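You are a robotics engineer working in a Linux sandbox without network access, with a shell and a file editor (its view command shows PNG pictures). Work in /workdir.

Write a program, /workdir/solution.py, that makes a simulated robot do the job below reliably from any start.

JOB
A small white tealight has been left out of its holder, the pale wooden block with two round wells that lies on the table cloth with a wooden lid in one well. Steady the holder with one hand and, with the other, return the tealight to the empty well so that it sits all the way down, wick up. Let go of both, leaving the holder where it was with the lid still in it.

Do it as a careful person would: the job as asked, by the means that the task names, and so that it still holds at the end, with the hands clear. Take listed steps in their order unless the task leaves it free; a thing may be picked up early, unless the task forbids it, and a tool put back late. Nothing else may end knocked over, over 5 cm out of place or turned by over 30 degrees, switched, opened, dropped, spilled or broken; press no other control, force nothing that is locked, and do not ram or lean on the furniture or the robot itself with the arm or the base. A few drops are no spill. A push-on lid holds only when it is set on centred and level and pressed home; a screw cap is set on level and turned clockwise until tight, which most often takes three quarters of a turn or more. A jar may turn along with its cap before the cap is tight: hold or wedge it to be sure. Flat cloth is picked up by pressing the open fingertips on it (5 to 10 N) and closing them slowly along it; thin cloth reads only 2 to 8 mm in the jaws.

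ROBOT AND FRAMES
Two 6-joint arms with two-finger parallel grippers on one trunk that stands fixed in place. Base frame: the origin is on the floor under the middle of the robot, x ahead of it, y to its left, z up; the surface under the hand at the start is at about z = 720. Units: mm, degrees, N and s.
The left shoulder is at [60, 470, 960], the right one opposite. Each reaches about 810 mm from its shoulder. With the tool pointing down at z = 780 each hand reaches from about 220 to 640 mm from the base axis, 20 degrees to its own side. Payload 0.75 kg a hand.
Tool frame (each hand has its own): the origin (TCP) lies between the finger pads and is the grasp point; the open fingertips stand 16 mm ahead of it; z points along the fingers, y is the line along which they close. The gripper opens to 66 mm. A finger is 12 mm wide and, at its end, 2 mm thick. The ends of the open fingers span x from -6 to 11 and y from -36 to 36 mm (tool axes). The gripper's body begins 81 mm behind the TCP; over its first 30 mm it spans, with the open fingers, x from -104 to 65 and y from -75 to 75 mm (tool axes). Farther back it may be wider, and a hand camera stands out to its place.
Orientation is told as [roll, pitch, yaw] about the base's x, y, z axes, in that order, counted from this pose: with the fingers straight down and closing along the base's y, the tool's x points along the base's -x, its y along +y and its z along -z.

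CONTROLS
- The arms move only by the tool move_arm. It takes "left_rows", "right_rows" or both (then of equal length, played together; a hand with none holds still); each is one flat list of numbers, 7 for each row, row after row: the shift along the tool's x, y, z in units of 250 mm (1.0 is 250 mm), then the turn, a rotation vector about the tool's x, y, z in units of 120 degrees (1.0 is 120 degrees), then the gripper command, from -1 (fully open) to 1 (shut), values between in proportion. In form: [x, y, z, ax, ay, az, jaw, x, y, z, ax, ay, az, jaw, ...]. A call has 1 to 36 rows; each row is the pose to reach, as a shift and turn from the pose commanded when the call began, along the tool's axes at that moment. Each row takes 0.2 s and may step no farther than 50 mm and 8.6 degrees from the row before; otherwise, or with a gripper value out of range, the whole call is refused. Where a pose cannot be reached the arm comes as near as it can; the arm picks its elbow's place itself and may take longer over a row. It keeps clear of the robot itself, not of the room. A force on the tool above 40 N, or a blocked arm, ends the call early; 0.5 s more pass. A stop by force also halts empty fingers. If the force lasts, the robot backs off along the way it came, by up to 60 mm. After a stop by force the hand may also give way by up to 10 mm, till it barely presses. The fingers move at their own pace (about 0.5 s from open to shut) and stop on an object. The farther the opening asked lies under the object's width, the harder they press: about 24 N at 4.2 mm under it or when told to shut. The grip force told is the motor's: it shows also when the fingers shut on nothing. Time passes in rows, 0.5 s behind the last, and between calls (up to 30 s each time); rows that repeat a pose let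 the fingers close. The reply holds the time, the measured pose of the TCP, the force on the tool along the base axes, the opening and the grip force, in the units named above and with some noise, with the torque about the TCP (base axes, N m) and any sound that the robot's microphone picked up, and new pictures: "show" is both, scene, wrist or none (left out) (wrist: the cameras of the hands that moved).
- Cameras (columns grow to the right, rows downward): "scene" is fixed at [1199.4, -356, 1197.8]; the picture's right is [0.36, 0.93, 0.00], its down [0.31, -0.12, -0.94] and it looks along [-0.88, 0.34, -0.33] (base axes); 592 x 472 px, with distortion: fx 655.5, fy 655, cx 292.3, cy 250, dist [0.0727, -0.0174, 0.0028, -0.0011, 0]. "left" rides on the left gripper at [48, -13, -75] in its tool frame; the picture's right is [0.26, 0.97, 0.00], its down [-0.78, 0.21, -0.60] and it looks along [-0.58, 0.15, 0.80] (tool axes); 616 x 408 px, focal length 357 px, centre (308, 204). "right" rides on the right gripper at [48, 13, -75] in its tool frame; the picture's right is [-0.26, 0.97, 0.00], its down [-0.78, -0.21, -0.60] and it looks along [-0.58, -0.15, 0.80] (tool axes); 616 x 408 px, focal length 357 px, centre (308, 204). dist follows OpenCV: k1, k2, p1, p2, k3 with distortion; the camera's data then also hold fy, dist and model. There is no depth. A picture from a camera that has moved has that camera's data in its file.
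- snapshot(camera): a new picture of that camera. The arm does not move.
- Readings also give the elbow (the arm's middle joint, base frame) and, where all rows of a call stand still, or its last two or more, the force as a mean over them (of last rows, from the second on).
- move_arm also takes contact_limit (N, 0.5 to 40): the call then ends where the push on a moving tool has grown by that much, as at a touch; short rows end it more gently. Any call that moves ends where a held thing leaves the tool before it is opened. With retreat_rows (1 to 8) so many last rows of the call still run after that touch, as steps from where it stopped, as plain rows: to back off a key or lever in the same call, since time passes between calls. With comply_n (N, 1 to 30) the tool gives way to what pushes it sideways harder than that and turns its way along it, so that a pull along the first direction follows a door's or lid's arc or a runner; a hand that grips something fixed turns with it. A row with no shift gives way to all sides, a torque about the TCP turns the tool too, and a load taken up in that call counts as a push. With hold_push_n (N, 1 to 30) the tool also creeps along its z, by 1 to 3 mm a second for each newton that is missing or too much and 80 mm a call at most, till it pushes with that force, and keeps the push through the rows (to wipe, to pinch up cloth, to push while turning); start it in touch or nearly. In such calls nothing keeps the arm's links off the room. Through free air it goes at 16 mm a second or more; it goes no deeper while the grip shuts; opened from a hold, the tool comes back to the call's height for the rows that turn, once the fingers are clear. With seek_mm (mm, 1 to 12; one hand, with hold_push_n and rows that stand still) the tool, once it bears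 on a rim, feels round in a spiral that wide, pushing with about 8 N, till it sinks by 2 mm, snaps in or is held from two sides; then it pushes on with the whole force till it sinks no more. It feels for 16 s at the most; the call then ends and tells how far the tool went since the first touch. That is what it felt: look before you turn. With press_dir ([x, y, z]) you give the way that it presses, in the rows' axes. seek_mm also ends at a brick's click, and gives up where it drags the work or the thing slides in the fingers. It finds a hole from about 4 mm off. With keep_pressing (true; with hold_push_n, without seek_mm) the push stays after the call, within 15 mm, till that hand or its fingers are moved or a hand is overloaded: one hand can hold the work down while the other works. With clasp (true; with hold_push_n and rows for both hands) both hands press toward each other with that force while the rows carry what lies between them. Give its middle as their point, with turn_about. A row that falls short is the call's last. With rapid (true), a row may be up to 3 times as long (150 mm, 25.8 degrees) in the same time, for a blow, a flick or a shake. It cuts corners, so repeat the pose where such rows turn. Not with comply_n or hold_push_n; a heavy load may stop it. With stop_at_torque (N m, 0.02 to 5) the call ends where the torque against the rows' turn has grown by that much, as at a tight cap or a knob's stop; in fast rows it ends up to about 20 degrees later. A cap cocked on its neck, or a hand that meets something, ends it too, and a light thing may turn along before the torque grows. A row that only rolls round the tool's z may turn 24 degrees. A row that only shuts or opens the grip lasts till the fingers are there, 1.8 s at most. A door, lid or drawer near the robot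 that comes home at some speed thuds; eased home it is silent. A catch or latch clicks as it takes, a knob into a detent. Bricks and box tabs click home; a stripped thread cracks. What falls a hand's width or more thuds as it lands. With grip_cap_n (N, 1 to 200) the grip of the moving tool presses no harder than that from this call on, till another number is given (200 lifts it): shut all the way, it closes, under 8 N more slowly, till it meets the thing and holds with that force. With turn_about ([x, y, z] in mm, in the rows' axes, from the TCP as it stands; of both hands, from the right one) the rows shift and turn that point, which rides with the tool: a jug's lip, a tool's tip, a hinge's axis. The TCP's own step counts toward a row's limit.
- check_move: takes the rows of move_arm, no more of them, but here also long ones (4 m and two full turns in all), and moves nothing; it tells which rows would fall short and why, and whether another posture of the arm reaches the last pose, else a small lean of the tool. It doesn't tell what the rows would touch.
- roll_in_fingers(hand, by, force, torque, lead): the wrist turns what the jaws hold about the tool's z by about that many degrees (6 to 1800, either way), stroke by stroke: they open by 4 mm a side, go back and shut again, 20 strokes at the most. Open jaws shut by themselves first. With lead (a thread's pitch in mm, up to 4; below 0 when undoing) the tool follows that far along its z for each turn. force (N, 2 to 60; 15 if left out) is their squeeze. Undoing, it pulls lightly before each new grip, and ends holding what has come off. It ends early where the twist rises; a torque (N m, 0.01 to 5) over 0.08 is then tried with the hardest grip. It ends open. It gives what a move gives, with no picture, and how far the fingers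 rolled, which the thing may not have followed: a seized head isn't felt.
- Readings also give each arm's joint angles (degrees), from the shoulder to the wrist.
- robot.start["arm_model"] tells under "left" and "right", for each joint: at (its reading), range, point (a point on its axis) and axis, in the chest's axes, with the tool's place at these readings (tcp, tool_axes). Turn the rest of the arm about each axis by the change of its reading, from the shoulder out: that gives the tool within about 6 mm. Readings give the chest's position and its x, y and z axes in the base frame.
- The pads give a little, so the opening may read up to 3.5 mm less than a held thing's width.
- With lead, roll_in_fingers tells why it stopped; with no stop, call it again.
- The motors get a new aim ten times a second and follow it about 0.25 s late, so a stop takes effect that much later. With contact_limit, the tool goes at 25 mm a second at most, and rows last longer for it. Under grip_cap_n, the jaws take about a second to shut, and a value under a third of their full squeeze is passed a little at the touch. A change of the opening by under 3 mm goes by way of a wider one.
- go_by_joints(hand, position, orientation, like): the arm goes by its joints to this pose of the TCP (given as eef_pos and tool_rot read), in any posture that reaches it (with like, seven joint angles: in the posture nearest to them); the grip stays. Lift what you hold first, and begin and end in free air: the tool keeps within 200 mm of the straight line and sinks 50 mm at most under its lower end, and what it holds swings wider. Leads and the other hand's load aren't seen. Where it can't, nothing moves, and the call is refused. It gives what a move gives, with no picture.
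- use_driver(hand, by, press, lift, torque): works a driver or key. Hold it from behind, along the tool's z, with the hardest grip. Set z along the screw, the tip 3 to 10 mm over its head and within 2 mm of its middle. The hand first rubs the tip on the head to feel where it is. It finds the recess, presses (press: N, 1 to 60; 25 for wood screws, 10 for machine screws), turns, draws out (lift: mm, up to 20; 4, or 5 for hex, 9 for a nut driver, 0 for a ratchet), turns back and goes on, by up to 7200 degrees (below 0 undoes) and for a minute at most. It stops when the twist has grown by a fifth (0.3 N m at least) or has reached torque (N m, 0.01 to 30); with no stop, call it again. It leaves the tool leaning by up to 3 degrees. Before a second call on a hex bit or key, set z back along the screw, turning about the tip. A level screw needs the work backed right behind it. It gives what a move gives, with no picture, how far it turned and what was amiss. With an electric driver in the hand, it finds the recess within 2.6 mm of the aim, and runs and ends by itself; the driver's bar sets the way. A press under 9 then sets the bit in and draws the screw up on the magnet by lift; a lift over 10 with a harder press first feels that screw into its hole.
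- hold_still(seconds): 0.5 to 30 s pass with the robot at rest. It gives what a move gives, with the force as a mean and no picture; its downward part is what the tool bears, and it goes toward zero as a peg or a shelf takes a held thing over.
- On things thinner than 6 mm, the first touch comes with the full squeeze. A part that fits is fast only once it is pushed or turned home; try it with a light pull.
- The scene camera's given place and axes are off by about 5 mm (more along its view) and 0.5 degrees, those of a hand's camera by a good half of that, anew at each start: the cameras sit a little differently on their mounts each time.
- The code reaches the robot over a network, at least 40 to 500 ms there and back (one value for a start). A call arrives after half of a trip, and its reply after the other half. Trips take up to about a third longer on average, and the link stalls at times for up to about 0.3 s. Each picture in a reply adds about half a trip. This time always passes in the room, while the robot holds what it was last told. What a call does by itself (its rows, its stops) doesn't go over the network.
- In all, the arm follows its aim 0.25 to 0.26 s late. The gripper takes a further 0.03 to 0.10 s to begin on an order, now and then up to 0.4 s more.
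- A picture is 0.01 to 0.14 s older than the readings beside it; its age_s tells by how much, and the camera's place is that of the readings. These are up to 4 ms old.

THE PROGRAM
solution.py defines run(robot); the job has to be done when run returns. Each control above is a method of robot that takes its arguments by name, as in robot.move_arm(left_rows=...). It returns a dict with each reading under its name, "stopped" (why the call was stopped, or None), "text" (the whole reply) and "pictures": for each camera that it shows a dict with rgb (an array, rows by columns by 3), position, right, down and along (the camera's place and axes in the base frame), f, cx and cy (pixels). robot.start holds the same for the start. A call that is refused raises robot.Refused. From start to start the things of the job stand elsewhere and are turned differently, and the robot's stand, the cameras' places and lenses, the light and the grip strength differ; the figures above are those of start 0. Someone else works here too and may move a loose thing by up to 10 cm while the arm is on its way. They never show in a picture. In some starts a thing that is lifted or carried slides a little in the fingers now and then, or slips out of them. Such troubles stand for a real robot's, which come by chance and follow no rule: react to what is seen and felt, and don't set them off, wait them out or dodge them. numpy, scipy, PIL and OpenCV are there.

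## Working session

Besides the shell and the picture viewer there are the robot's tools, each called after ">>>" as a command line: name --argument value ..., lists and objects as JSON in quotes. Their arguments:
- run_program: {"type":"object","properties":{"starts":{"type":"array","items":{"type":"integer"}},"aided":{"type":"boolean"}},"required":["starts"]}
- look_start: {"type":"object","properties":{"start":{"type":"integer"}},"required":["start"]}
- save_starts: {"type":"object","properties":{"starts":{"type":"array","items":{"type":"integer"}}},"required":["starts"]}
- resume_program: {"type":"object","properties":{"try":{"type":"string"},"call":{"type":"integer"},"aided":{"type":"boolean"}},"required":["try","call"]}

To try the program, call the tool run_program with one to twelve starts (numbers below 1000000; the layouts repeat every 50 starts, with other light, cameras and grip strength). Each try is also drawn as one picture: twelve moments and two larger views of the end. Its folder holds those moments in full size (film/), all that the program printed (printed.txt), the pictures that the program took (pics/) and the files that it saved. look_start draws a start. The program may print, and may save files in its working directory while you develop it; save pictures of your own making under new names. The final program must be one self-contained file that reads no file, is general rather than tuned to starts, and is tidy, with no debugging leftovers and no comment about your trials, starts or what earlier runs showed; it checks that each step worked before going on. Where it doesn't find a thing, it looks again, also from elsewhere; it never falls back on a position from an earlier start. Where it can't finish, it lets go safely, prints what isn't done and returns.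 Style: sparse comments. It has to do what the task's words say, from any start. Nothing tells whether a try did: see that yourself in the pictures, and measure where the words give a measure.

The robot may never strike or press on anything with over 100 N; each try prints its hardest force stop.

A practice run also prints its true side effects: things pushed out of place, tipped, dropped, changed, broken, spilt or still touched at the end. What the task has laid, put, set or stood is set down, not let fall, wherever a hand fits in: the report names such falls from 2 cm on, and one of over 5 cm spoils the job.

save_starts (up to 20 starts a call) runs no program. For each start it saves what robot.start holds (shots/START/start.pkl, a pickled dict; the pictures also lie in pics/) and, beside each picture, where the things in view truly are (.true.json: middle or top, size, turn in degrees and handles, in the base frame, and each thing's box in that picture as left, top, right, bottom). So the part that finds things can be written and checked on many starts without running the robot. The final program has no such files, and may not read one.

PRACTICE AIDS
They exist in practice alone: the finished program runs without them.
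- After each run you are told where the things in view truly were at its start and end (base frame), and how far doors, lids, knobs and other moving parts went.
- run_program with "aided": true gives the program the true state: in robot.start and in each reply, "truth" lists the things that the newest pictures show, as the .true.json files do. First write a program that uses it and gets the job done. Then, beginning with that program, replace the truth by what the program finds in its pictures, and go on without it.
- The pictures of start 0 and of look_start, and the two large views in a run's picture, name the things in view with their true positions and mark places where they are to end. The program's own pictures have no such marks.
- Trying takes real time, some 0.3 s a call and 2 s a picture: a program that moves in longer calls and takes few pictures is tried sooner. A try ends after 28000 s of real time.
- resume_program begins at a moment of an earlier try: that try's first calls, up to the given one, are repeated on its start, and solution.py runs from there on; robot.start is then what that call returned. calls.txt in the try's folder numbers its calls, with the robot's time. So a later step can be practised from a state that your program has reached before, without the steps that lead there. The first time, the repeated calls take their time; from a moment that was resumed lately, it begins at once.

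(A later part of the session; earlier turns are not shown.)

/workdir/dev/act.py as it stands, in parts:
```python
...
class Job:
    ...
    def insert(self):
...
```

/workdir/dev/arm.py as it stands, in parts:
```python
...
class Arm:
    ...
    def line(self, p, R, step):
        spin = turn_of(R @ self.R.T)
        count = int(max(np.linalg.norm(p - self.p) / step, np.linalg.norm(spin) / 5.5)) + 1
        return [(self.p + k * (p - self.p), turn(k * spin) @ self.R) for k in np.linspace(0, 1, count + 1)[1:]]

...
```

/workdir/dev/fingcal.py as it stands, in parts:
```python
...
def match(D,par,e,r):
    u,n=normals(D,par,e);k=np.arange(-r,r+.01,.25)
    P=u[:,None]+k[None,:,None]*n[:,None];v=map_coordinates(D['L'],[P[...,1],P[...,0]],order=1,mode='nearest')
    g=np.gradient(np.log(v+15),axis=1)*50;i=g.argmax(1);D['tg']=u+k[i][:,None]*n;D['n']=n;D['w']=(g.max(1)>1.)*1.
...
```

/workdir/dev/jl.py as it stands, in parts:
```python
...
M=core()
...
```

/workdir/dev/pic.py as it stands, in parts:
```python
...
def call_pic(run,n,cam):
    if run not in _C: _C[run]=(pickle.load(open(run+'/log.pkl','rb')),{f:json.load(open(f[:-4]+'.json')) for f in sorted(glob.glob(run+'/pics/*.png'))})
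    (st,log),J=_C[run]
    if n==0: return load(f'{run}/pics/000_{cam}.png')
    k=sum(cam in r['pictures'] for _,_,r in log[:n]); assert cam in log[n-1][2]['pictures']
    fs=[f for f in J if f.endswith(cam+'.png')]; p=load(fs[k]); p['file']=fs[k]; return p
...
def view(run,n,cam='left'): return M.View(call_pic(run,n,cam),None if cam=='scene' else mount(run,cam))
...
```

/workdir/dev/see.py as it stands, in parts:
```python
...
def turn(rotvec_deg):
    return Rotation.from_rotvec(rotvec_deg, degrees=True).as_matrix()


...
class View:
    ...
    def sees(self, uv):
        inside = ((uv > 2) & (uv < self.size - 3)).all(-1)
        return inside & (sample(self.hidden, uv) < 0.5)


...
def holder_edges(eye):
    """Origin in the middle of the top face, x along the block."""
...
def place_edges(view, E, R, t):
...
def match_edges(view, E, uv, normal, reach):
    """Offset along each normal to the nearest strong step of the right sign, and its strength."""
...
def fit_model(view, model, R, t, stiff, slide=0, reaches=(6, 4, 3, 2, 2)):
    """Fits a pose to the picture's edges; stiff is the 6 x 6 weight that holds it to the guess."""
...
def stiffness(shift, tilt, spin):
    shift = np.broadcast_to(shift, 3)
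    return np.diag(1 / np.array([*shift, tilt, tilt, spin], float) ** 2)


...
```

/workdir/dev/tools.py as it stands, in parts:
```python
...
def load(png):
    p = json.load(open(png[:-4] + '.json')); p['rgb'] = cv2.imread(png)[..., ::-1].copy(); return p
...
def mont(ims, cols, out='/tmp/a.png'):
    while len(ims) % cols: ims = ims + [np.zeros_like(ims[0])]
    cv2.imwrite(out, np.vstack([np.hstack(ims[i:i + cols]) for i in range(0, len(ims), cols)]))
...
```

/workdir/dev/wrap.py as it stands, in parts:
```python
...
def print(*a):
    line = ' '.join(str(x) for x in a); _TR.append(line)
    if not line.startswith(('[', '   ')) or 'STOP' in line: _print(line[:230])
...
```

```bash
cd /workdir && cut -c1-330 runs/030_start37/trace.txt | head -150
```

```text
      truth 1 [('woo', [226.0, -297.0, 736.0], 0), ('tea', [279.0, -115.0, 728.0], 0)]
[1] search_holder [ 227.4 -304.5  750.5] ax [-0.6 -0.2] 0.97/0.92
[1] find holder [ 227.4 -304.5  750.5] ax [-0.6 -0.2] 0.97/0.92
[2] go left [285.  120.  952.1] miss [ 0.   0.1 -2.6] [ 0.5  0.4 -0.2] q5 75
[3] go right [ 400. -330.  970.] miss [ 0.6 -1.1 -2.7] [-0.6  0.2 -0.4] q5 81
[3] find_work_place [ 410.  -150.   753.8] 0
[4] go right [ 231.6 -299.7  844.1] miss [ 1.3 -1.   2.6] [ 0.  -0.7  0.3] q5 58
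[4] search_holder [ 223.8 -292.4  748.5] ax [-0.6 -1.7] 0.91/0.94
[5] go right [ 234.7 -281.6  795.5] miss [-0.2  0.5 -0.6] [-0.1  0.2 -0.1] q5 48
[6] go right [ 240.7 -278.2  763.8] miss [-0.2 -1.  -0.6] [-0.2  0.1 -0. ] q5 43
[7] go right [ 243.6 -275.7  744.7] miss [1.5 1.6 0.7] [ 0.6 -0.2  0.2] q5 40
[7] close_in [ 225.3 -296.3  750.8] ax [-0.3 -1.7] 0.74/0.60
      truth 8 [('woo', [226.0, -297.0, 737.0], 0), ('tea', [279.0, -115.0, 728.0], 0)]
[8] set_jaws right 0 -> 44.5
      truth 9 [('woo', [224.0, -299.0, 763.0], 1), ('tea', [279.0, -115.0, 728.0], 0)]
[9] go right [ 245.  -274.1  774.9] miss [-2.  -1.9 -3.9] [-0.8  0.7 -0. ] q5 45
[9] shift_holder [ 223.  -298.   776.3] ax [0.9 0. ] 0.66/0.60 miss [-2.3 -1.7 -4.5] [-1.7  1.2  0.6] in hand [30.2 -0.2  2. ] w 44.5
      truth 10 [('woo', [287.0, -248.0, 770.0], 1), ('tea', [279.0, -115.0, 728.0], 0)]
[10] go right [ 301.1 -221.2  776.6] miss [-0.3 -0.1  3.1] [ 0.  -0.2 -0.2] q5 53
[10] shift_holder [ 286.  -247.2  783.9] ax [-0.5 -1.3] 0.70/0.60 miss [-0.9  0.3  3.1] [-0.4 -0.2 -0.4] in hand [30.1  0.3  1.9] w 44.5
      truth 11 [('woo', [349.0, -199.0, 766.0], 1), ('tea', [279.0, -115.0, 728.0], 0)]
[11] go right [ 356.1 -169.9  776.8] miss [-0.4 -0.  -1.5] [-0.3  0.2  0.1] q5 61
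[11] shift_holder [ 348.2 -198.8  779.8] ax [-0.1 -1.2] 0.64/0.60 miss [-0.2  0.  -1. ] [-0.5  0.3  0.1] in hand [30.1  0.3  1.5] w 44.5
      truth 12 [('woo', [410.0, -151.0, 766.0], 2), ('tea', [279.0, -115.0, 728.0], 0)]
[12] go right [ 410.2 -120.1  776.6] miss [-0.5 -0.5 -1.7] [-0.   0.2  0. ] q5 70
[12] shift_holder [ 409.4 -150.4  779.3] ax [-0.1 -1.4] 0.65/0.60 miss [-0.6 -0.4 -1.5] [-0.3  0.2 -0. ] in hand [30.1  0.4  1.3] w 44.5
      truth 13 [('woo', [410.0, -151.0, 748.0], 2), ('tea', [279.0, -115.0, 728.0], 0)]
[13] go right [ 410.3 -120.2  758.5] miss [-0.8 -0.6 -0.8] [-0.3  0.2  0.4] q5 68
[13] shift_holder [ 409.2 -150.9  761.8] ax [-0.1 -1.4] 0.69/0.60 miss [-0.8 -0.9 -1. ] [-0.3  0.3  0.3] in hand [30.4  0.6  1.7] w 44.5
      truth 14 [('woo', [410.0, -151.0, 736.0], 0), ('tea', [279.0, -115.0, 728.0], 0)]
[15] set_jaws right 66.0 -> 66.1
[15] stand_holder [ 410.2 -120.4  743.2] ["time_s: 41.6 left_eef_pos: [284.4, 121.9, 952.9] left_tool_rot: [0.6, 0.5, -0.2] left_contact_force: [3.6, -5.6, -0.7] left_mean force: [3.28, -5.36, -1.6] left_ft_torque: [0.04, 0.05, 0.01] left_gripper_width: 66.1 left_grip_force: 0.0 left_joint angles: [57.1, 13.8, 0.0, 92.6, 0.1, 74
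[17] go right [ 409.6 -143.4  842.6] miss [-0.1 -0.7 -3.5] [ 0.1  0.4 -0.1] q5 74
[18] go right [ 311.4 -486.8 1013.5] miss [-3.3  1.1 -0.1] [ 1.5 -0.3 -0. ] q5 81
[18] move_holder [ 409.7 -150.   750.2] ax [-0.2 -0.3] 0.64/0.60 own [ 225.3 -296.3  750.8] ax [-0.3 -1.7] 0.74/0.60
[19] go right [ 410.2 -265.6  815.9] miss [ 2.3 -2.9  0.3] [-0.5  0.  -0.1] q5 56
[19] search_holder [ 413.3 -152.6  750.6] ax [-2.4  0.7] 0.97/0.89
[20] go right [ 410.  -229.8  784.9] miss [ 0.6 -1.  -0.7] [-0.  -0.2  0.2] q5 51
[21] go right [ 409.9 -203.7  761.4] miss [-1.   0.1 -0.6] [-0.2  0.3  0. ] q5 49
[22] go right [ 410.  -187.7  747.6] miss [ 1.  -0.1 -0.6] [-0.2  0.  -0.2] q5 48
[22] close_in [ 410.2 -152.7  751.6] ax [-2.4  0.1] 1.00/1.00
      truth 23 [('woo', [411.0, -151.0, 737.0], 0), ('tea', [279.0, -115.0, 728.0], 0)]
[23] set_jaws right 0 -> 44.5
[24] go left [375.4 -70.2 826.5] miss [ 1.3  0.3 -0.6] [ 0.1 -0.1  0.3] q5 33
[24] search_holder [ 414.1 -153.3  752.7] ax [0.6 0.2] 0.98/0.93
[25] go left [ 398.  -104.6  798.6] miss [-1.1  0.1 -1. ] [ 0.3  0.3 -0.3] q5 27
[25] inspect_holder [ 412.3 -153.2  753.9] ax [0.9 0.4] 0.91/0.82
   seated False [-0.3  0.3  4.9] 0.17 [ 3.4 43.3]
[26] go left [257.1 -55.2 810. ] miss [2.4 0.1 1.5] [-0.4 -0.6  0.2] q5 20
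[26] sight_cup [ 280.2 -116.9  737.8] ax [1.3 0.5] 0.96/0.94
[26] plan_grip (1.0, 'left', True, (45, 0, 58))
[27] go left [266.2 -78.8 788.7] miss [-1.6  2.2  1.3] [ 1.3  0.1 -0.4] q5 -0
[31] go left [270.2 -98.7 767.3] miss [-4.6 16.8 20.7] [ 0.8  0.  -0.1] q5 -0
Looking again: something hinders the hand on its way to the tealight
[32] set_jaws left 58 -> 58.0
[33] go left [265.6 -82.  820. ] miss [ 1.3  1.6 -0.9] [0.1 0.1 0.1] q5 3
[34] go left [ 396.3 -104.5  799.7] miss [-3.1 -0.6 -2.8] [-0.   0.3 -0.4] q5 27
[34] inspect_holder [ 412.1 -153.2  753.7] ax [1.  0.5] 0.92/0.84
   seated False [-0.3  0.3  5. ] 0.11 [ 4.2 41.3]
[35] go left [255.6 -51.3 812.8] miss [ 2.1 -0.8  1.7] [ 0.1 -0.3  0.5] q5 21
[35] sight_cup [ 280.4 -116.8  737.7] ax [1.3 0.6] 0.97/0.94
[35] plan_grip (2.0, 'left', True, (45, -15, 58))
[36] go left [276.7 -76.  788.2] miss [-1.8 -0.7  0.9] [ 0.   0.2 -0.4] q5 15
[37] go left [275.7 -97.6 767.7] miss [ 1.2 -0.1 -0.5] [ 0.1 -0.1  0.1] q5 14
[38] go left [ 276.7 -106.7  754.8] miss [-0.3 -0.1 -0.5] [ 0.  -0.   0.1] q5 14
[39] go left [ 276.9 -109.5  748.1] miss [-0.2 -0.2  0.7] [ 0.1 -0.1  0. ] q5 14
[39] close_in [ 278.  -118.2  739.4] ax [1.5 0.5] 0.93/0.89
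      truth 40 [('woo', [411.0, -151.0, 737.0], 0), ('tea', [279.0, -115.0, 729.0], 0)]
[40] set_jaws left 0 -> 36.7
[40] see_in_hand [ 2.1  0.2 12. ] ax [-40.7   0.3] 0.00/0.00 sup 0.93 w 36.7
      truth 41 [('woo', [411.0, -151.0, 737.0], 0), ('tea', [279.0, -114.0, 777.0], 0)]
[41] go left [ 276.7 -110.8  799.2] miss [ 0.2  1.8 -2. ] [-0.1 -0.2 -0.1] q5 15
[41] see_in_hand [ 1.6  0.5 12.5] ax [-40.3   0.5] 0.00/0.00 sup 0.91 w 36.5
      truth 42 [('woo', [411.0, -151.0, 737.0], 0), ('tea', [409.0, -119.0, 772.0], 2)]
[42] go left [ 407.6 -115.7  795.5] miss [-2.   0.8 -3.5] [ 0.6  0.7 -0.2] q5 17
[42] see_in_hand [ 2.2  0.2 12.1] ax [-40.4  -0. ] 0.00/0.00 sup 0.87 w 36.5
[42] bring_over_well ((-8, 4, 16), 15) FOOT [-11.2   3.4  12.3] tilt 1.2 H [ 411.3 -154.2  753.9] ax [1.3 0.8] 0.89/0.36
      truth 43 [('woo', [411.0, -151.0, 737.0], 0), ('tea', [411.0, -126.0, 770.0], 0)]
[43] go left [ 407.5 -120.4  789.7] miss [ 0.3 -1.3  0.3] [-0.2  0.   0. ] q5 16
[43] see_in_hand [ 2.4  0.5 12.2] ax [-40.3   0. ] 0.00/0.00 sup 0.84 w 36.5
[43] bring_over_well ((-5, 2.2, 10),) FOOT [-3.1  1.9 10. ] tilt 0.4 H [ 411.  -153.6  754.1] ax [1.3 0.9] 0.87/0.38
      truth 44 [('woo', [411.0, -151.0, 737.0], 0), ('tea', [412.0, -127.0, 766.0], 0)]
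[44] go left [ 407.  -122.8  785.6] miss [ 1.  -0.   0.2] [-0.1 -0.1  0. ] q5 16
[44] see_in_hand [ 2.   0.4 12.1] ax [-40.2   0.1] 0.00/0.00 sup 0.85 w 36.5
[44] bring_over_well ((-2.6, 0.8, 5.5),) FOOT [-2.2  1.6  6. ] tilt 0.6 H [ 411.3 -153.9  754.3] ax [1.3 0.9] 0.82/0.35
      truth 45 [('woo', [411.0, -151.0, 737.0], 0), ('tea', [411.0, -128.0, 762.0], 0)]
[45] go left [ 407.1 -124.6  781.9] miss [ 0.   0.5 -0.5] [ 0.1  0.1 -0. ] q5 16
[45] see_in_hand [ 2.3 -0.  12.1] ax [-40.2   0.1] 0.00/0.00 sup 0.90 w 36.5
[45] bring_over_well ((-1, 0, 2),) FOOT [-1.4  0.1  1.4] tilt 0.6 H [ 410.9 -153.8  754.1] ax [1.4 0.8] 0.93/0.29
      truth 46 [('woo', [411.0, -151.0, 737.0], 0), ('tea', [411.0, -129.0, 758.0], 0)]
[46] go left [ 407.5 -125.2  778. ] miss [-0.3 -0.2  0.3] [-0.1 -0.1  0. ] q5 16
[46] see_in_hand [ 1.   0.6 13.9] ax [-39.9  -0.2] 0.00/0.00 sup 0.66 w 36.5
[46] bring_over_well ((-0.3, 0, -2.0), 1.5) FOOT [ 1.7 -0.2 -2. ] tilt 1.1 H [ 411.7 -153.8  754.1] ax [1.5 0.9] 0.87/0.24
      truth 47 [('woo', [411.0, -151.0, 737.0], 0), ('tea', [410.0, -128.0, 755.0], 0)]
[47] go left [ 406.3 -123.6  774.3] miss [ 0.1 -0.6  0.4] [-0.2 -0.2 -0. ] q5 14
[47] see_in_hand [ 1.6  0.4 13.3] ax [-40.1  -0.1] 0.00/0.00 sup 0.68 w 36.5
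[47] bring_over_well ((-0.3, 0, -6.0), 1.5) FOOT [-0.7 -0.5 -5.5] tilt 0.9 H [ 411.6 -153.9  754. ] ax [1.4 1. ] 0.92/0.20
[47] enter_well True
      truth 48 [('woo', [410.0, -150.0, 737.0], 0), ('tea', [411.0, -129.0, 744.0], 0)]
[48] set_jaws left 50 -> 50.6
[49] go left [ 406.2 -122.8  797.9] miss [ 0.4 -0.8  2. ] [-0.5 -0.2  0. ] q5 17
[50] set_jaws left 56 -> 55.6
[51] go left [ 406.4 -123.4  820. ] miss [ 0.   0.4 -0.8] [0.2 0.1 0.1] q5 19
[52] go left [ 395.9 -105.2  799.6] miss [ 0.6 -1.1  0.9] [-0.1 -0.2 -0.1] q5 27
[52] inspect_holder [ 411.7 -152.9  753.7] ax [0.9 0.5] 0.84/0.82
   seated True [-0.3 -0.1 -0.8] 0.70 [56.9  1.9]
      truth 53 [('woo', [410.0, -150.0, 736.0], 0), ('tea', [411.0, -129.0, 743.0], 0)]
[53] set_jaws right 66.0 -> 66.1
[54] go right [ 410.1 -212.3  792.1] miss [-1.  -0.3 -2.8] [-0.   0.2  0.1] q5 50
[55] go right [ 407.6 -282.6  859.4] miss [-0.3 -0.   0.6] [0.2 0.2 0. ] q5 58
[56] set_jaws left 66.0 -> 65.5
[57] go left [ 396.5 -105.9  820. ] miss [ 0.8 -1.   1. ] [-0.  -0.1  0.2] q5 29
[58] go left [ 395.7 -104.2  799.5] miss [-0.5  0.5 -1.9] [ 0.1 -0.  -0.1] q5 26
[58] inspect_holder [ 412.  -153.8  753.6] ax [1.1 0.4] 0.86/0.88
   seated True [ 0.1 -0.1 -0.3] 0.70 [62.1  1.1]
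[59] set_jaws left 66.0 -> 65.5
[60] go left [ 395.2 -103.6  820. ] miss [ 0.8 -1.1  1.7] [-0.3 -0.2  0.1] q5 29
[61] go left [285.  120.  952.1] miss [-1.   0.5  1.3] [-0.5  0.  -0.2] q5 74
[62] go right [ 406.5 -145.1  845. ] miss [ 1.4 -1.7 -0.7] [-0.5 -0.5  0.1] q5 76
[62] search_holder [ 407.3 -147.4  749. ] ax [ 0.  -2.3] 0.89/1.00
[63] go right [ 406.9 -132.6  796.1] miss [ 1.  -1.5 -0.3] [-0.5 -0.3 -0.5] q5 71
[64] go right [ 408.4 -125.7  764.6] miss [-0.8  1.8 -0.4] [ 0.4 -0.1  0.2] q5 69
[65] go right [ 408.9 -121.7  743.6] miss [-0.1 -0.8  0.4] [-0.1  0.4  0.3] q5 69
[65] close_in [ 409.6 -149.5  749.1] ax [ 0.5 -1. ] 0.69/0.63
      truth 66 [('woo', [410.0, -151.0, 737.0], 0), ('tea', [411.0, -129.0, 744.0], 0)]
[66] set_jaws right 0 -> 44.6
      truth 67 [('woo', [408.0, -152.0, 760.0], 1), ('tea', [408.0, -130.0, 767.0], 1)]
[67] go right [ 409.3 -122.3  774. ] miss [-2.1 -1.3 -6.4] [-0.3  0.5 -0.2] q5 72
[67] shift_holder [ 407.4 -150.9  772.8] ax [ 1.  -0.4] 0.68/0.63 miss [-2.2 -1.5 -6.2] [-0.5  0.6 -0.1] in hand [27.8  0.5  1.8] w 44.5
      truth 68 [('woo', [350.0, -198.0, 769.0], 1), ('tea', [356.0, -178.0, 776.0], 1)]
[68] go right [ 355.  -171.9  774.8] miss [1.  0.7 2. ] [ 0.1 -0.1  0.2] q5 63
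[68] shift_holder [ 349.4 -197.9  781.6] ax [ 0.1 -1.1] 0.68/0.63 miss [1.3 0.5 2. ] [-0.2 -0.2  0.1] in hand [27.9  0.3  1.8] w 44.5
      truth 69 [('woo', [288.0, -248.0, 768.0], 1), ('tea', [299.0, -229.0, 776.0], 1)]
[69] go right [ 299.9 -223.2  775.5] miss [ 0.2 -0.2  1.3] [ 0.3 -0.2  0.1] q5 54
[69] shift_holder [ 287.  -247.5  781.5] ax [-0.2 -1.8] 0.68/0.63 miss [ 0.3 -0.1  1.3] [ 0.3 -0.2  0.1] in hand [27.8  0.3  1.6] w 44.5
      truth 70 [('woo', [228.0, -295.0, 768.0], 1), ('tea', [243.0, -280.0, 776.0], 1)]
[70] go right [ 244.1 -276.4  776. ] miss [1.3 1.4 0.7] [-0.  -0.1  0. ] q5 46
[70] shift_holder [ 226.7 -295.1  781.7] ax [-0.4 -1.4] 0.71/0.63 miss [1.4 1.2 0.9] [-0.3 -0.   0.1] in hand [27.9  0.1  1.4] w 44.5
      truth 71 [('woo', [227.0, -295.0, 752.0], 2), ('tea', [243.0, -280.0, 760.0], 2)]
[71] go right [ 244.  -276.2  757.9] miss [0.6 1.5 3.6] [ 0.5 -0.7 -0.2] q5 42
[71] shift_holder [ 226.1 -294.6  766.2] ax [-1.  -2.1] 0.74/0.63 miss [0.8 1.8 3.4] [ 0.4 -0.7 -0.3] in hand [27.5 -0.   1.1] w 44.5
      truth 72 [('woo', [227.0, -296.0, 743.0], 2), ('tea', [242.0, -281.0, 751.0], 2)]
      truth 73 [('woo', [227.0, -295.0, 736.0], 0), ('tea', [242.0, -280.0, 743.0], 0)]
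[73] set_jaws right 66.0 -> 66.1
[73] stand_holder [ 244.2 -275.8  752. ] ["time_s: 189.7 left_eef_pos: [283.6, 122.8, 957.0] left_tool_rot: [0.2, 0.3, -0.2] left_contact_force: [4.0, -4.5, -2.3] left_mean force: [3.12, -4.65, -1.66] left_ft_torque: [0.01, -0.06, -0.03] left_gripper_width: 65.5 left_grip_force: 0.1 left_joint angles: [57.1, 13.0, 0.0, 92.9, 0.2
[75] go right [ 229.9 -293.3  851.4] miss [-0.3  0.1 -2.7] [-0.3  0.4 -0.2] q5 58
[76] go right [ 311.4 -486.8 1013.5] miss [-2.3  0.6  0.5] [ 0.8 -0.3  0.4] q5 81
[76] move_holder [ 225.8 -294.5  750.8] ax [-0.4 -1.6] 0.77/0.64 own [ 225.3 -296.3  750.8] ax [-0.3 -1.7] 0.74/0.60
   seated True [-0.3 -0.1  1.6] 1.00 [54.2  1.4]
The tealight sits in its well.
```

View /workdir/runs/030_start37/film.png

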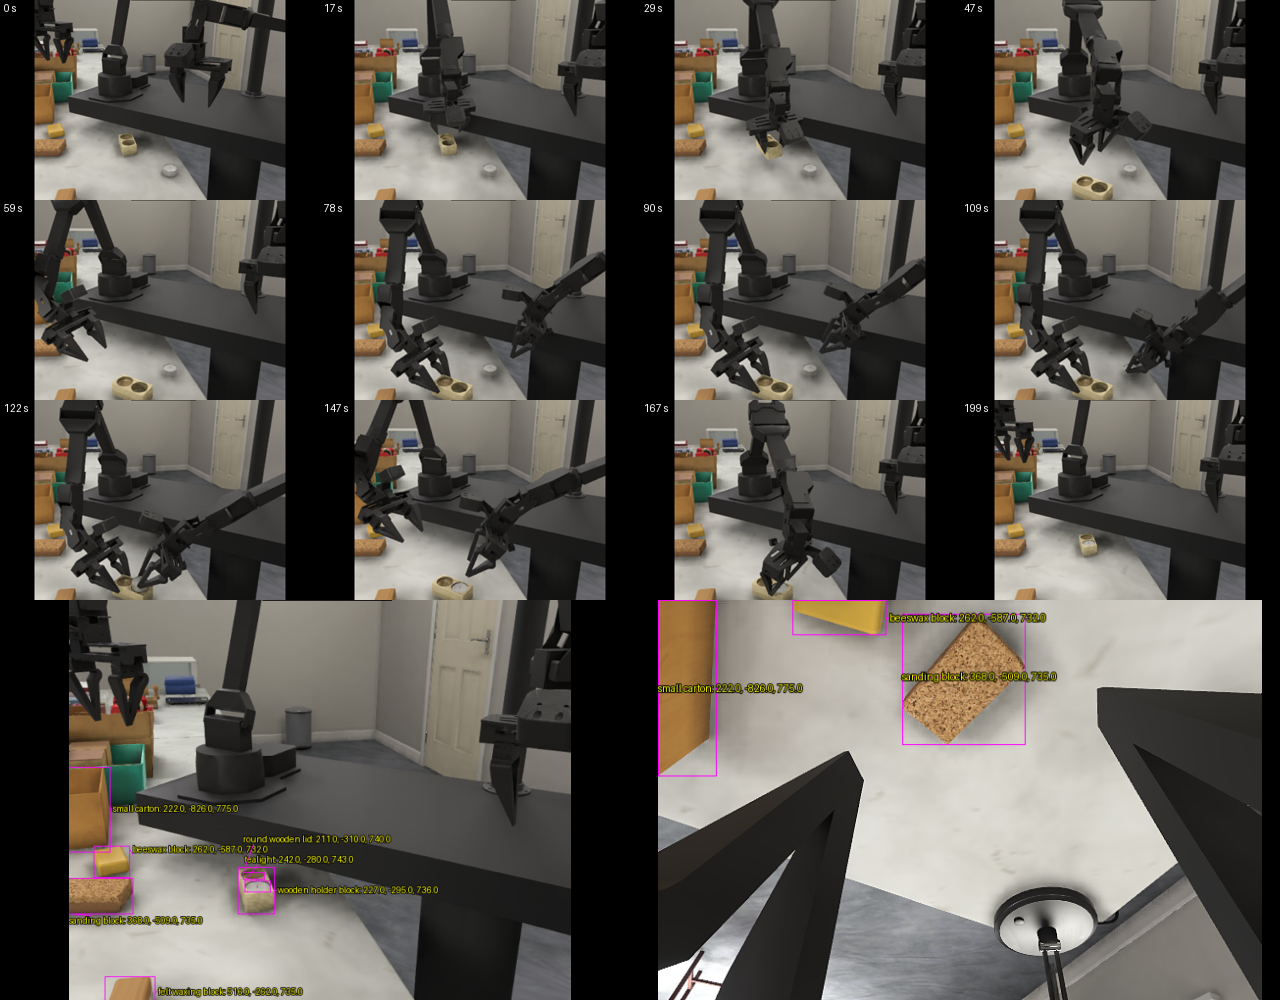

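```bash
cd /workdir && python3 - <<'E'
import pickle,re
import numpy as np
for run in ('030_start37','030_start87','030_start737'):
    st,log=pickle.load(open(f'runs/{run}/log.pkl','rb'))
    print('==',run)
    for n,(fn,kw,r) in enumerate(log,1):
        if 'hold_push_n' in kw:
            p=log[n-2][2]
            print(n,'push', p['right_eef_pos'], p['right_contact_force'],'->',r['right_eef_pos'], r['right_contact_force'], r['time_s']-p['time_s'], [l for l in r['text'].split('\n') if not re.match(r'(left|right)_|time|chest|pict',l)])
        if 'reach' in r['text']:
            print(n,[l for l in r['text'].split('\n') if 'reach' in l], r['left_joint angles'], r['left_eef_pos'])
E
grep -h -E "shift_holder|stand_holder|move_holder|Looking|close_in|find_work|plan_grip" runs/030_start87/trace.txt runs/030_start737/trace.txt | cut -c1-150; for r in 87 737; do grep -B2 stand_holder runs/030_start$r/trace.txt | grep truth;grep -B3 stand_holder runs/030_start$r/trace.txt | grep truth; done
```

```text
== 030_start37
14 push [409.5, -120.8, 757.7] [-3.6, -3.6, 4.8] -> [410.0, -120.6, 745.0] [-5.9, -6.5, 9.5] 4.0 ["right joints allow a turn about the tool's z of: [210.0, -130.0]"]
28 ["left hand out of reach, approached as far as the arm can: row 2 (row 2: the arm would meet the robot's body; short by 7.0 mm and 0.0 degrees)"] [69.5, 40.7, 0.0, 95.6, -0.2, -0.5, 1.9] [265.8, -79.7, 788.1]
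29 ["left hand out of reach, approached as far as the arm can: row 2 (row 2: the arm would meet the robot's body; short by 13.0 mm and 0.0 degrees)"] [69.5, 40.9, 0.0, 95.4, -0.3, -0.5, 2.0] [265.8, -80.5, 787.4]
30 ["left hand out of reach, approached as far as the arm can: row 2 (row 2: the arm would meet the robot's body; short by 14.0 mm and 0.0 degrees)"] [69.5, 41.0, 0.0, 95.4, -0.3, -0.5, 2.0] [265.8, -80.8, 787.5]
31 ["left hand out of reach, approached as far as the arm can: row 2 (row 2: the arm would meet the robot's body; short by 13.0 mm and 0.0 degrees)"] [69.6, 41.0, 0.0, 95.2, -0.5, -0.5, 2.2] [265.6, -81.9, 788.0]
72 push [244.6, -274.7, 761.5] [3.0, 3.2, 6.7] -> [244.1, -275.6, 752.2] [0.6, 2.2, 6.0] 4.0 ["right joints allow a turn about the tool's z of: [170.0, -170.0]"]
== 030_start87
14 push [409.3, -112.5, 756.5] [3.9, 4.7, 3.4] -> [409.1, -113.2, 743.8] [-5.4, -5.4, 10.4] 3.6999999999999957 ["right joints allow a turn about the tool's z of: [210.0, -130.0]"]
28 ["left hand out of reach, approached as far as the arm can: row 2 (row 2: the arm would meet the robot's body; short by 6.0 mm and 0.0 degrees)"] [69.4, 41.4, 0.0, 93.8, 13.8, 2.2, -12.7] [266.2, -82.6, 785.3]
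29 ["left hand out of reach, approached as far as the arm can: row 2 (row 2: the arm would meet the robot's body; short by 12.0 mm and 1.0 degrees)"] [69.4, 41.5, 0.0, 93.7, 13.6, 2.2, -12.7] [266.3, -82.9, 785.1]
30 ["left hand out of reach, approached as far as the arm can: row 2 (row 2: the arm would meet the robot's body; short by 12.0 mm and 1.0 degrees)"] [69.4, 41.5, 0.0, 93.5, 12.6, 2.3, -11.6] [266.3, -83.5, 785.9]
31 ["left hand out of reach, approached as far as the arm can: row 2 (row 2: the arm would meet the robot's body; short by 10.0 mm and 1.0 degrees)"] [69.4, 41.5, 0.0, 93.5, 12.0, 2.3, -11.1] [266.3, -83.6, 785.7]
83 push [245.6, -271.3, 760.1] [-6.0, -7.0, 6.3] -> [245.9, -270.9, 751.2] [-5.4, -8.1, 6.8] 3.6999999999999886 ["right joints allow a turn about the tool's z of: [170.0, -170.0]"]
== 030_start737
14 push [409.8, -113.6, 753.7] [-8.0, -8.9, 4.1] -> [410.0, -113.1, 743.3] [-12.3, -12.4, 8.9] 4.199999999999996 ["right joints allow a turn about the tool's z of: [210.0, -130.0]"]
28 ["left hand out of reach, approached as far as the arm can: row 2 (row 2: the arm would meet the robot's body; short by 11.0 mm and 0.0 degrees)"] [69.5, 40.9, 0.0, 94.9, -3.3, 1.1, 5.3] [266.1, -80.1, 787.3]
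29 ["left hand out of reach, approached as far as the arm can: row 2 (row 2: the arm would meet the robot's body; short by 12.0 mm and 0.0 degrees)"] [69.5, 41.2, 0.0, 94.5, -5.0, 1.2, 7.1] [266.4, -81.3, 785.8]
30 ["left hand out of reach, approached as far as the arm can: row 2 (row 2: the arm would meet the robot's body; short by 12.0 mm and 0.0 degrees)"] [69.5, 41.4, 0.0, 94.1, -5.6, 1.3, 7.6] [266.8, -82.3, 785.4]
31 ["left hand out of reach, approached as far as the arm can: row 2 (row 2: the arm would meet the robot's body; short by 12.0 mm and 0.0 degrees)"] [69.5, 41.5, 0.0, 94.1, -6.1, 1.4, 8.1] [267.0, -82.4, 785.3]
73 push [246.8, -274.1, 760.8] [-6.1, -6.3, 7.6] -> [247.2, -274.1, 750.4] [-5.4, -5.8, 6.4] 4.200000000000017 ["right joints allow a turn about the tool's z of: [170.0, -170.0]"]
93 push [244.8, -275.7, 756.4] [-6.4, -6.4, 7.1] -> [244.8, -275.5, 747.1] [-6.9, -5.8, 6.7] 4.2000000000000455 ["right joints allow a turn about the tool's z of: [180.0, -170.0]"]
[3] find_work_place [ 410.  -140.   753.8] 11
[7] close_in [ 225.9 -295.5  750.5] ax [-0.4 -1.3] 0.79/0.63
[9] shift_holder [ 225.  -297.   776.6] ax [ 0.5 -0.2] 0.66/0.66 miss [-1.  -1.5 -3.9] [-1.   0.9 -0.1] in hand [28.  -0.5  1.1] w 44.5
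[10] shift_holder [ 288.9 -242.9  782.5] ax [-0.6 -0.6] 0.64/0.66 miss [1.6 0.8 2.1] [-0.6 -0.1 -0.3] in hand [27.9 -0.6  0.8] w 44.5
[11] shift_holder [ 346.9 -192.9  778.2] ax [ 0.1 -1.1] 0.65/0.66 miss [-1.8 -1.1 -2.3] [-0.2  0.6 -0.2] in hand [27.6 -0.6  0.3] w 44.5
[12] shift_holder [ 409.6 -139.8  779.7] ax [-0.  -0.5] 0.63/0.66 miss [-0.4  0.2 -0.7] [-0.7  0.4 -0.4] in hand [27.9 -0.3 -0.1] w 44.5
[13] shift_holder [ 410.4 -140.1  762.8] ax [ 0.3 -1.1] 0.65/0.65 miss [ 0.4 -0.1  0.3] [-0.2  0.7  0.2] in hand [28.3 -0.6 -0.4] w 44.5
[15] stand_holder [ 409.5 -112.7  743.4] ["time_s: 37.8 left_eef_pos: [289.3, 121.5, 920.8] left_tool_rot: [0.4, 0.2, -0.3] left_contact_force: [2.5, 
[18] move_holder [ 410.7 -139.8  750.4] ax [0.7 0.3] 0.65/0.65 own [ 225.9 -295.5  750.5] ax [-0.4 -1.3] 0.79/0.63
[22] close_in [ 412.  -142.2  751.5] ax [-2.4  0.7] 1.00/1.00
[26] plan_grip (0.8, 'left', True, (43, 0, 58))
Looking again: something hinders the hand on its way to the tealight
[35] plan_grip (1.8, 'left', True, (43, -15, 58))
[39] close_in [ 277.1 -117.1  738.7] ax [1.6 0.4] 0.96/0.87
[76] close_in [ 413.  -138.6  748.9] ax [-2.1 -0.9] 0.63/0.64
[78] shift_holder [ 412.  -141.   772.9] ax [-1.7 -0.6] 0.76/0.64 miss [-1.  -2.4 -6. ] [-0.3  0.4 -1.4] in hand [29.4 -0.5  1.2] w 44.7
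[79] shift_holder [ 352.3 -191.   780.9] ax [-1.6 -0.8] 0.77/0.64 miss [ 1.7 -0.   1.4] [-0.  -0.1 -0.1] in hand [29.4 -0.7  1.2] w 44.7
[80] shift_holder [ 288.4 -242.1  781.1] ax [-1.2 -1.4] 0.76/0.64 miss [0.1 1.1 1.2] [ 0.3 -0.2  0.1] in hand [29.4 -0.5  1.5] w 44.7
[81] shift_holder [ 226.3 -295.3  781.5] ax [-0.2 -1.5] 0.79/0.64 miss [0.3 0.2 1. ] [ 0.3  0.2 -0.2] in hand [29.7 -0.3  1.4] w 44.7
[82] shift_holder [ 226.6 -293.6  765.4] ax [-0.7 -1.6] 0.77/0.64 miss [0.7 1.9 3. ] [ 0.3 -0.3  0.1] in hand [29.7 -0.7  1.3] w 44.7
[84] stand_holder [ 246.  -270.8  751.2] ["time_s: 189.2 left_eef_pos: [287.3, 122.0, 922.9] left_tool_rot: [0.5, 0.3, 0.0] left_contact_force: [3.2, 
[87] move_holder [ 226.7 -291.8  750.4] ax [-0.3 -1.5] 0.78/0.65 own [ 225.9 -295.5  750.5] ax [-0.4 -1.3] 0.79/0.63
[3] find_work_place [ 410.  -140.   753.8] 0
[7] close_in [ 226.  -296.1  749.9] ax [ 1.8 -0.6] 0.68/0.64
[9] shift_holder [ 223.  -298.9  776.6] ax [ 3.  -0.1] 0.67/0.63 miss [-3.  -2.8 -3.4] [-0.5  1.2  0.2] in hand [30.5 -0.   0.3] w 44.5
[10] shift_holder [ 287.8 -243.1  782.9] ax [ 1.8 -0.6] 0.67/0.63 miss [0.5 1.  2.9] [-0.   0.  -0.6] in hand [29.8 -0.1  0.1] w 44.5
[11] shift_holder [ 348.4 -192.8  778.6] ax [ 2.  -0.5] 0.69/0.63 miss [-0.3 -0.7 -1.4] [-0.1  0.2  0.4] in hand [30.  -0.2  0.2] w 44.5
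[12] shift_holder [ 408.1 -139.8  778.2] ax [ 2.2 -0.1] 0.62/0.63 miss [-1.9  0.2 -1.8] [-0.5  0.4  0.2] in hand [29.9 -0.6  0.4] w 44.5
[13] shift_holder [ 410.3 -142.7  760.5] ax [ 2.3 -0. ] 0.66/0.63 miss [ 0.3 -2.7 -1.5] [-0.6  0.5 -0.1] in hand [29.9 -0.1 -0.2] w 44.5
[15] stand_holder [ 411.3 -112.1  742.9] ["time_s: 44.8 left_eef_pos: [289.6, 120.9, 975.1] left_tool_rot: [0.3, 0.2, -0.1] left_contact_force: [2.6, 
[18] move_holder [ 410.9 -141.7  750.3] ax [2. 1.] 0.66/0.63 own [ 226.  -296.1  749.9] ax [ 1.8 -0.6] 0.68/0.64
[22] close_in [ 411.7 -143.7  751.5] ax [-2.4  0.3] 0.99/0.99
[26] plan_grip (0.8, 'left', True, (43, 0, 58))
Looking again: something hinders the hand on its way to the tealight
[35] plan_grip (1.8, 'left', True, (43, -15, 58))
[39] close_in [ 277.4 -117.3  738.6] ax [1.3 0.5] 0.93/0.90
[66] close_in [ 410.6 -140.6  748.3] ax [ 0.2 -1.3] 0.62/0.64
[68] shift_holder [ 409.1 -142.6  772.8] ax [ 0.4 -0.5] 0.62/0.64 miss [-1.5 -2.  -5.5] [-0.8  0.1 -0.2] in hand [28.7 -0.4  1.8] w 44.5
[69] shift_holder [ 349.9 -192.2  780.2] ax [ 0.6 -0. ] 0.73/0.64 miss [0.8 0.2 1.4] [-0.9 -0.1  0.2] in hand [28.9 -0.1  0.8] w 44.5
[70] shift_holder [ 288.  -242.9  781.9] ax [ 1.2 -0.6] 0.68/0.63 miss [0.5 1.4 2.5] [-0.1 -0.  -0.4] in hand [28.9  0.1  0.5] w 44.5
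[71] shift_holder [ 226.9 -295.4  779.5] ax [ 1.7 -1.1] 0.74/0.63 miss [ 0.8  0.8 -0.4] [ 0.5 -0.  -0.1] in hand [28.9 -0.   0.9] w 44.5
[72] shift_holder [ 227.2 -295.2  766.8] ax [ 1.8 -1.3] 0.70/0.63 miss [1.2 0.9 4.9] [ 0.7  0.  -0.1] in hand [29.4 -0.1  0.7] w 44.5
[74] stand_holder [ 247.4 -274.1  750.3] ["time_s: 208.3 left_eef_pos: [288.9, 123.7, 978.9] left_tool_rot: [0.2, 0.4, -0.3] left_contact_force: [2.2,
Looking again: the holder cannot be made out where it was put
[86] close_in [ 227.1 -294.   749.3] ax [-1.1  0.7] 0.62/0.62
[88] shift_holder [ 224.3 -295.6  775.3] ax [-0.9  1.8] 0.72/0.63 miss [-2.8 -1.6 -4.1] [-1.1  0.2 -0.4] in hand [28.3 -0.5  1.3] w 44.5
[89] shift_holder [ 227.1 -294.   779.6] ax [-0.2  0.4] 0.71/0.63 miss [0.3 0.7 0.1] [-0.1 -0.1 -0.1] in hand [28.1 -0.3  1.3] w 44.5
[90] shift_holder [ 226.9 -296.1  781.7] ax [ 1.2 -0.1] 0.71/0.64 miss [ 0.4 -0.7  2. ] [-0.1  0.4  0. ] in hand [28.4 -0.4  1.2] w 44.5
[91] shift_holder [ 227.  -294.5  780.9] ax [ 1.3 -1. ] 0.69/0.63 miss [0.9 1.6 0.9] [ 0.4 -0.5  0.1] in hand [28.2 -0.2  1.1] w 44.5
[92] shift_holder [ 225.8 -296.2  762.3] ax [ 1.6 -0.6] 0.65/0.63 miss [-0.2 -0.   0.4] [ 0.  -0.2  0. ] in hand [28.5 -0.3  1. ] w 44.5
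[94] stand_holder [ 245.3 -275.2  746.9] ["time_s: 262.1 left_eef_pos: [290.5, 117.7, 972.0] left_tool_rot: [0.9, 0.4, 0.0] left_contact_force: [-1.4,
[97] move_holder [ 225.1 -295.2  750.4] ax [ 2.2 -0.6] 0.71/0.63 own [ 226.  -296.1  749.9] ax [ 1.8 -0.6] 0.68/0.64
      truth 15 [('woo', [410.0, -142.0, 736.0], 0), ('tea', [279.0, -115.0, 728.0], 0)]
      truth 84 [('woo', [227.0, -293.0, 736.0], 0), ('tea', [243.0, -278.0, 743.0], 0)]
      truth 14 [('woo', [410.0, -142.0, 737.0], 1), ('tea', [279.0, -115.0, 728.0], 0)]
      truth 15 [('woo', [410.0, -142.0, 736.0], 0), ('tea', [279.0, -115.0, 728.0], 0)]
      truth 83 [('woo', [227.0, -294.0, 744.0], 2), ('tea', [243.0, -279.0, 751.0], 2)]
      truth 84 [('woo', [227.0, -293.0, 736.0], 0), ('tea', [243.0, -278.0, 743.0], 0)]
      truth 15 [('woo', [410.0, -144.0, 736.0], 0), ('tea', [279.0, -115.0, 728.0], 0)]
      truth 74 [('woo', [228.0, -295.0, 736.0], 0), ('tea', [242.0, -280.0, 743.0], 0)]
      truth 94 [('woo', [225.0, -296.0, 736.0], 0), ('tea', [241.0, -282.0, 743.0], 0)]
      truth 14 [('woo', [410.0, -144.0, 737.0], 0), ('tea', [279.0, -115.0, 728.0], 0)]
      truth 15 [('woo', [410.0, -144.0, 736.0], 0), ('tea', [279.0, -115.0, 728.0], 0)]
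      truth 73 [('woo', [228.0, -296.0, 743.0], 1), ('tea', [243.0, -281.0, 750.0], 1)]
      truth 74 [('woo', [228.0, -295.0, 736.0], 0), ('tea', [242.0, -280.0, 743.0], 0)]
      truth 93 [('woo', [226.0, -297.0, 740.0], 4), ('tea', [241.0, -282.0, 747.0], 4)]
      truth 94 [('woo', [225.0, -296.0, 736.0], 0), ('tea', [241.0, -282.0, 743.0], 0)]
```

```bash
cd /workdir && cat > dev/t21.py <<'E'
import sys; sys.path.insert(0,'dev')
from pic import *
def show(run,n,t,yaw,cam='right',zoom=1.5):
    V=view(run,n,cam); p=call_pic(run,n,cam)
    f=M.fit_model(V,M.holder_edges,M.turn(yaw*M.UP),np.array(t,float),M.stiffness(5,2,2),slide=20)
    f=M.fit_model(V,M.holder_edges,f.R,f.t,M.stiffness(5,2,2))
    E=M.holder_edges(f.R.T@(V.C-f.t)); P,uv,nn=M.place_edges(V,E,f.R,f.t); off,stg=M.match_edges(V,E,uv,nn,4)
    im=cv2.resize(np.ascontiguousarray(p['rgb'][...,::-1]),None,fx=zoom,fy=zoom,interpolation=cv2.INTER_CUBIC)
    for u,o,g,s,k in zip(uv,off,stg,V.sees(uv),nn):
        if s:
            a=tuple(np.round((u+.5)*zoom).astype(int)); cv2.circle(im,a,2,(255,0,0) if g<.02 else (0,255,0) if abs(o)<1 else (0,0,255),-1)
            if g>=.02 and abs(o)>=1: cv2.line(im,a,tuple(np.round((u+.5+4*o*k)*zoom).astype(int)),(0,0,255))
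    print(run,n,f.t,f.support,f.seen); return im
if __name__=='__main__':
    mont([show('runs/030_start37',7,[225.3,-296.3,750.8],45),show('runs/030_start37',12,[409.4,-150.4,779.3],90),show('runs/030_start737',66,[410.6,-140.6,748.3],90),show('runs/030_start737',75,[227,-295,750],45)],2)
E
python3 dev/t21.py
```

```text
runs/030_start37 7 [ 225.21 -296.41  751.11] 0.6265944151634765 0.6036585365853658
runs/030_start37 12 [ 409.66 -150.8   780.27] 0.6384896055942391 0.6036585365853658
runs/030_start737 66 [ 410.49 -140.63  749.67] 0.5892473118279569 0.6402439024390244
runs/030_start737 75 [ 227.39 -294.16  751.04] 0.6863280841804319 0.6402439024390244
```

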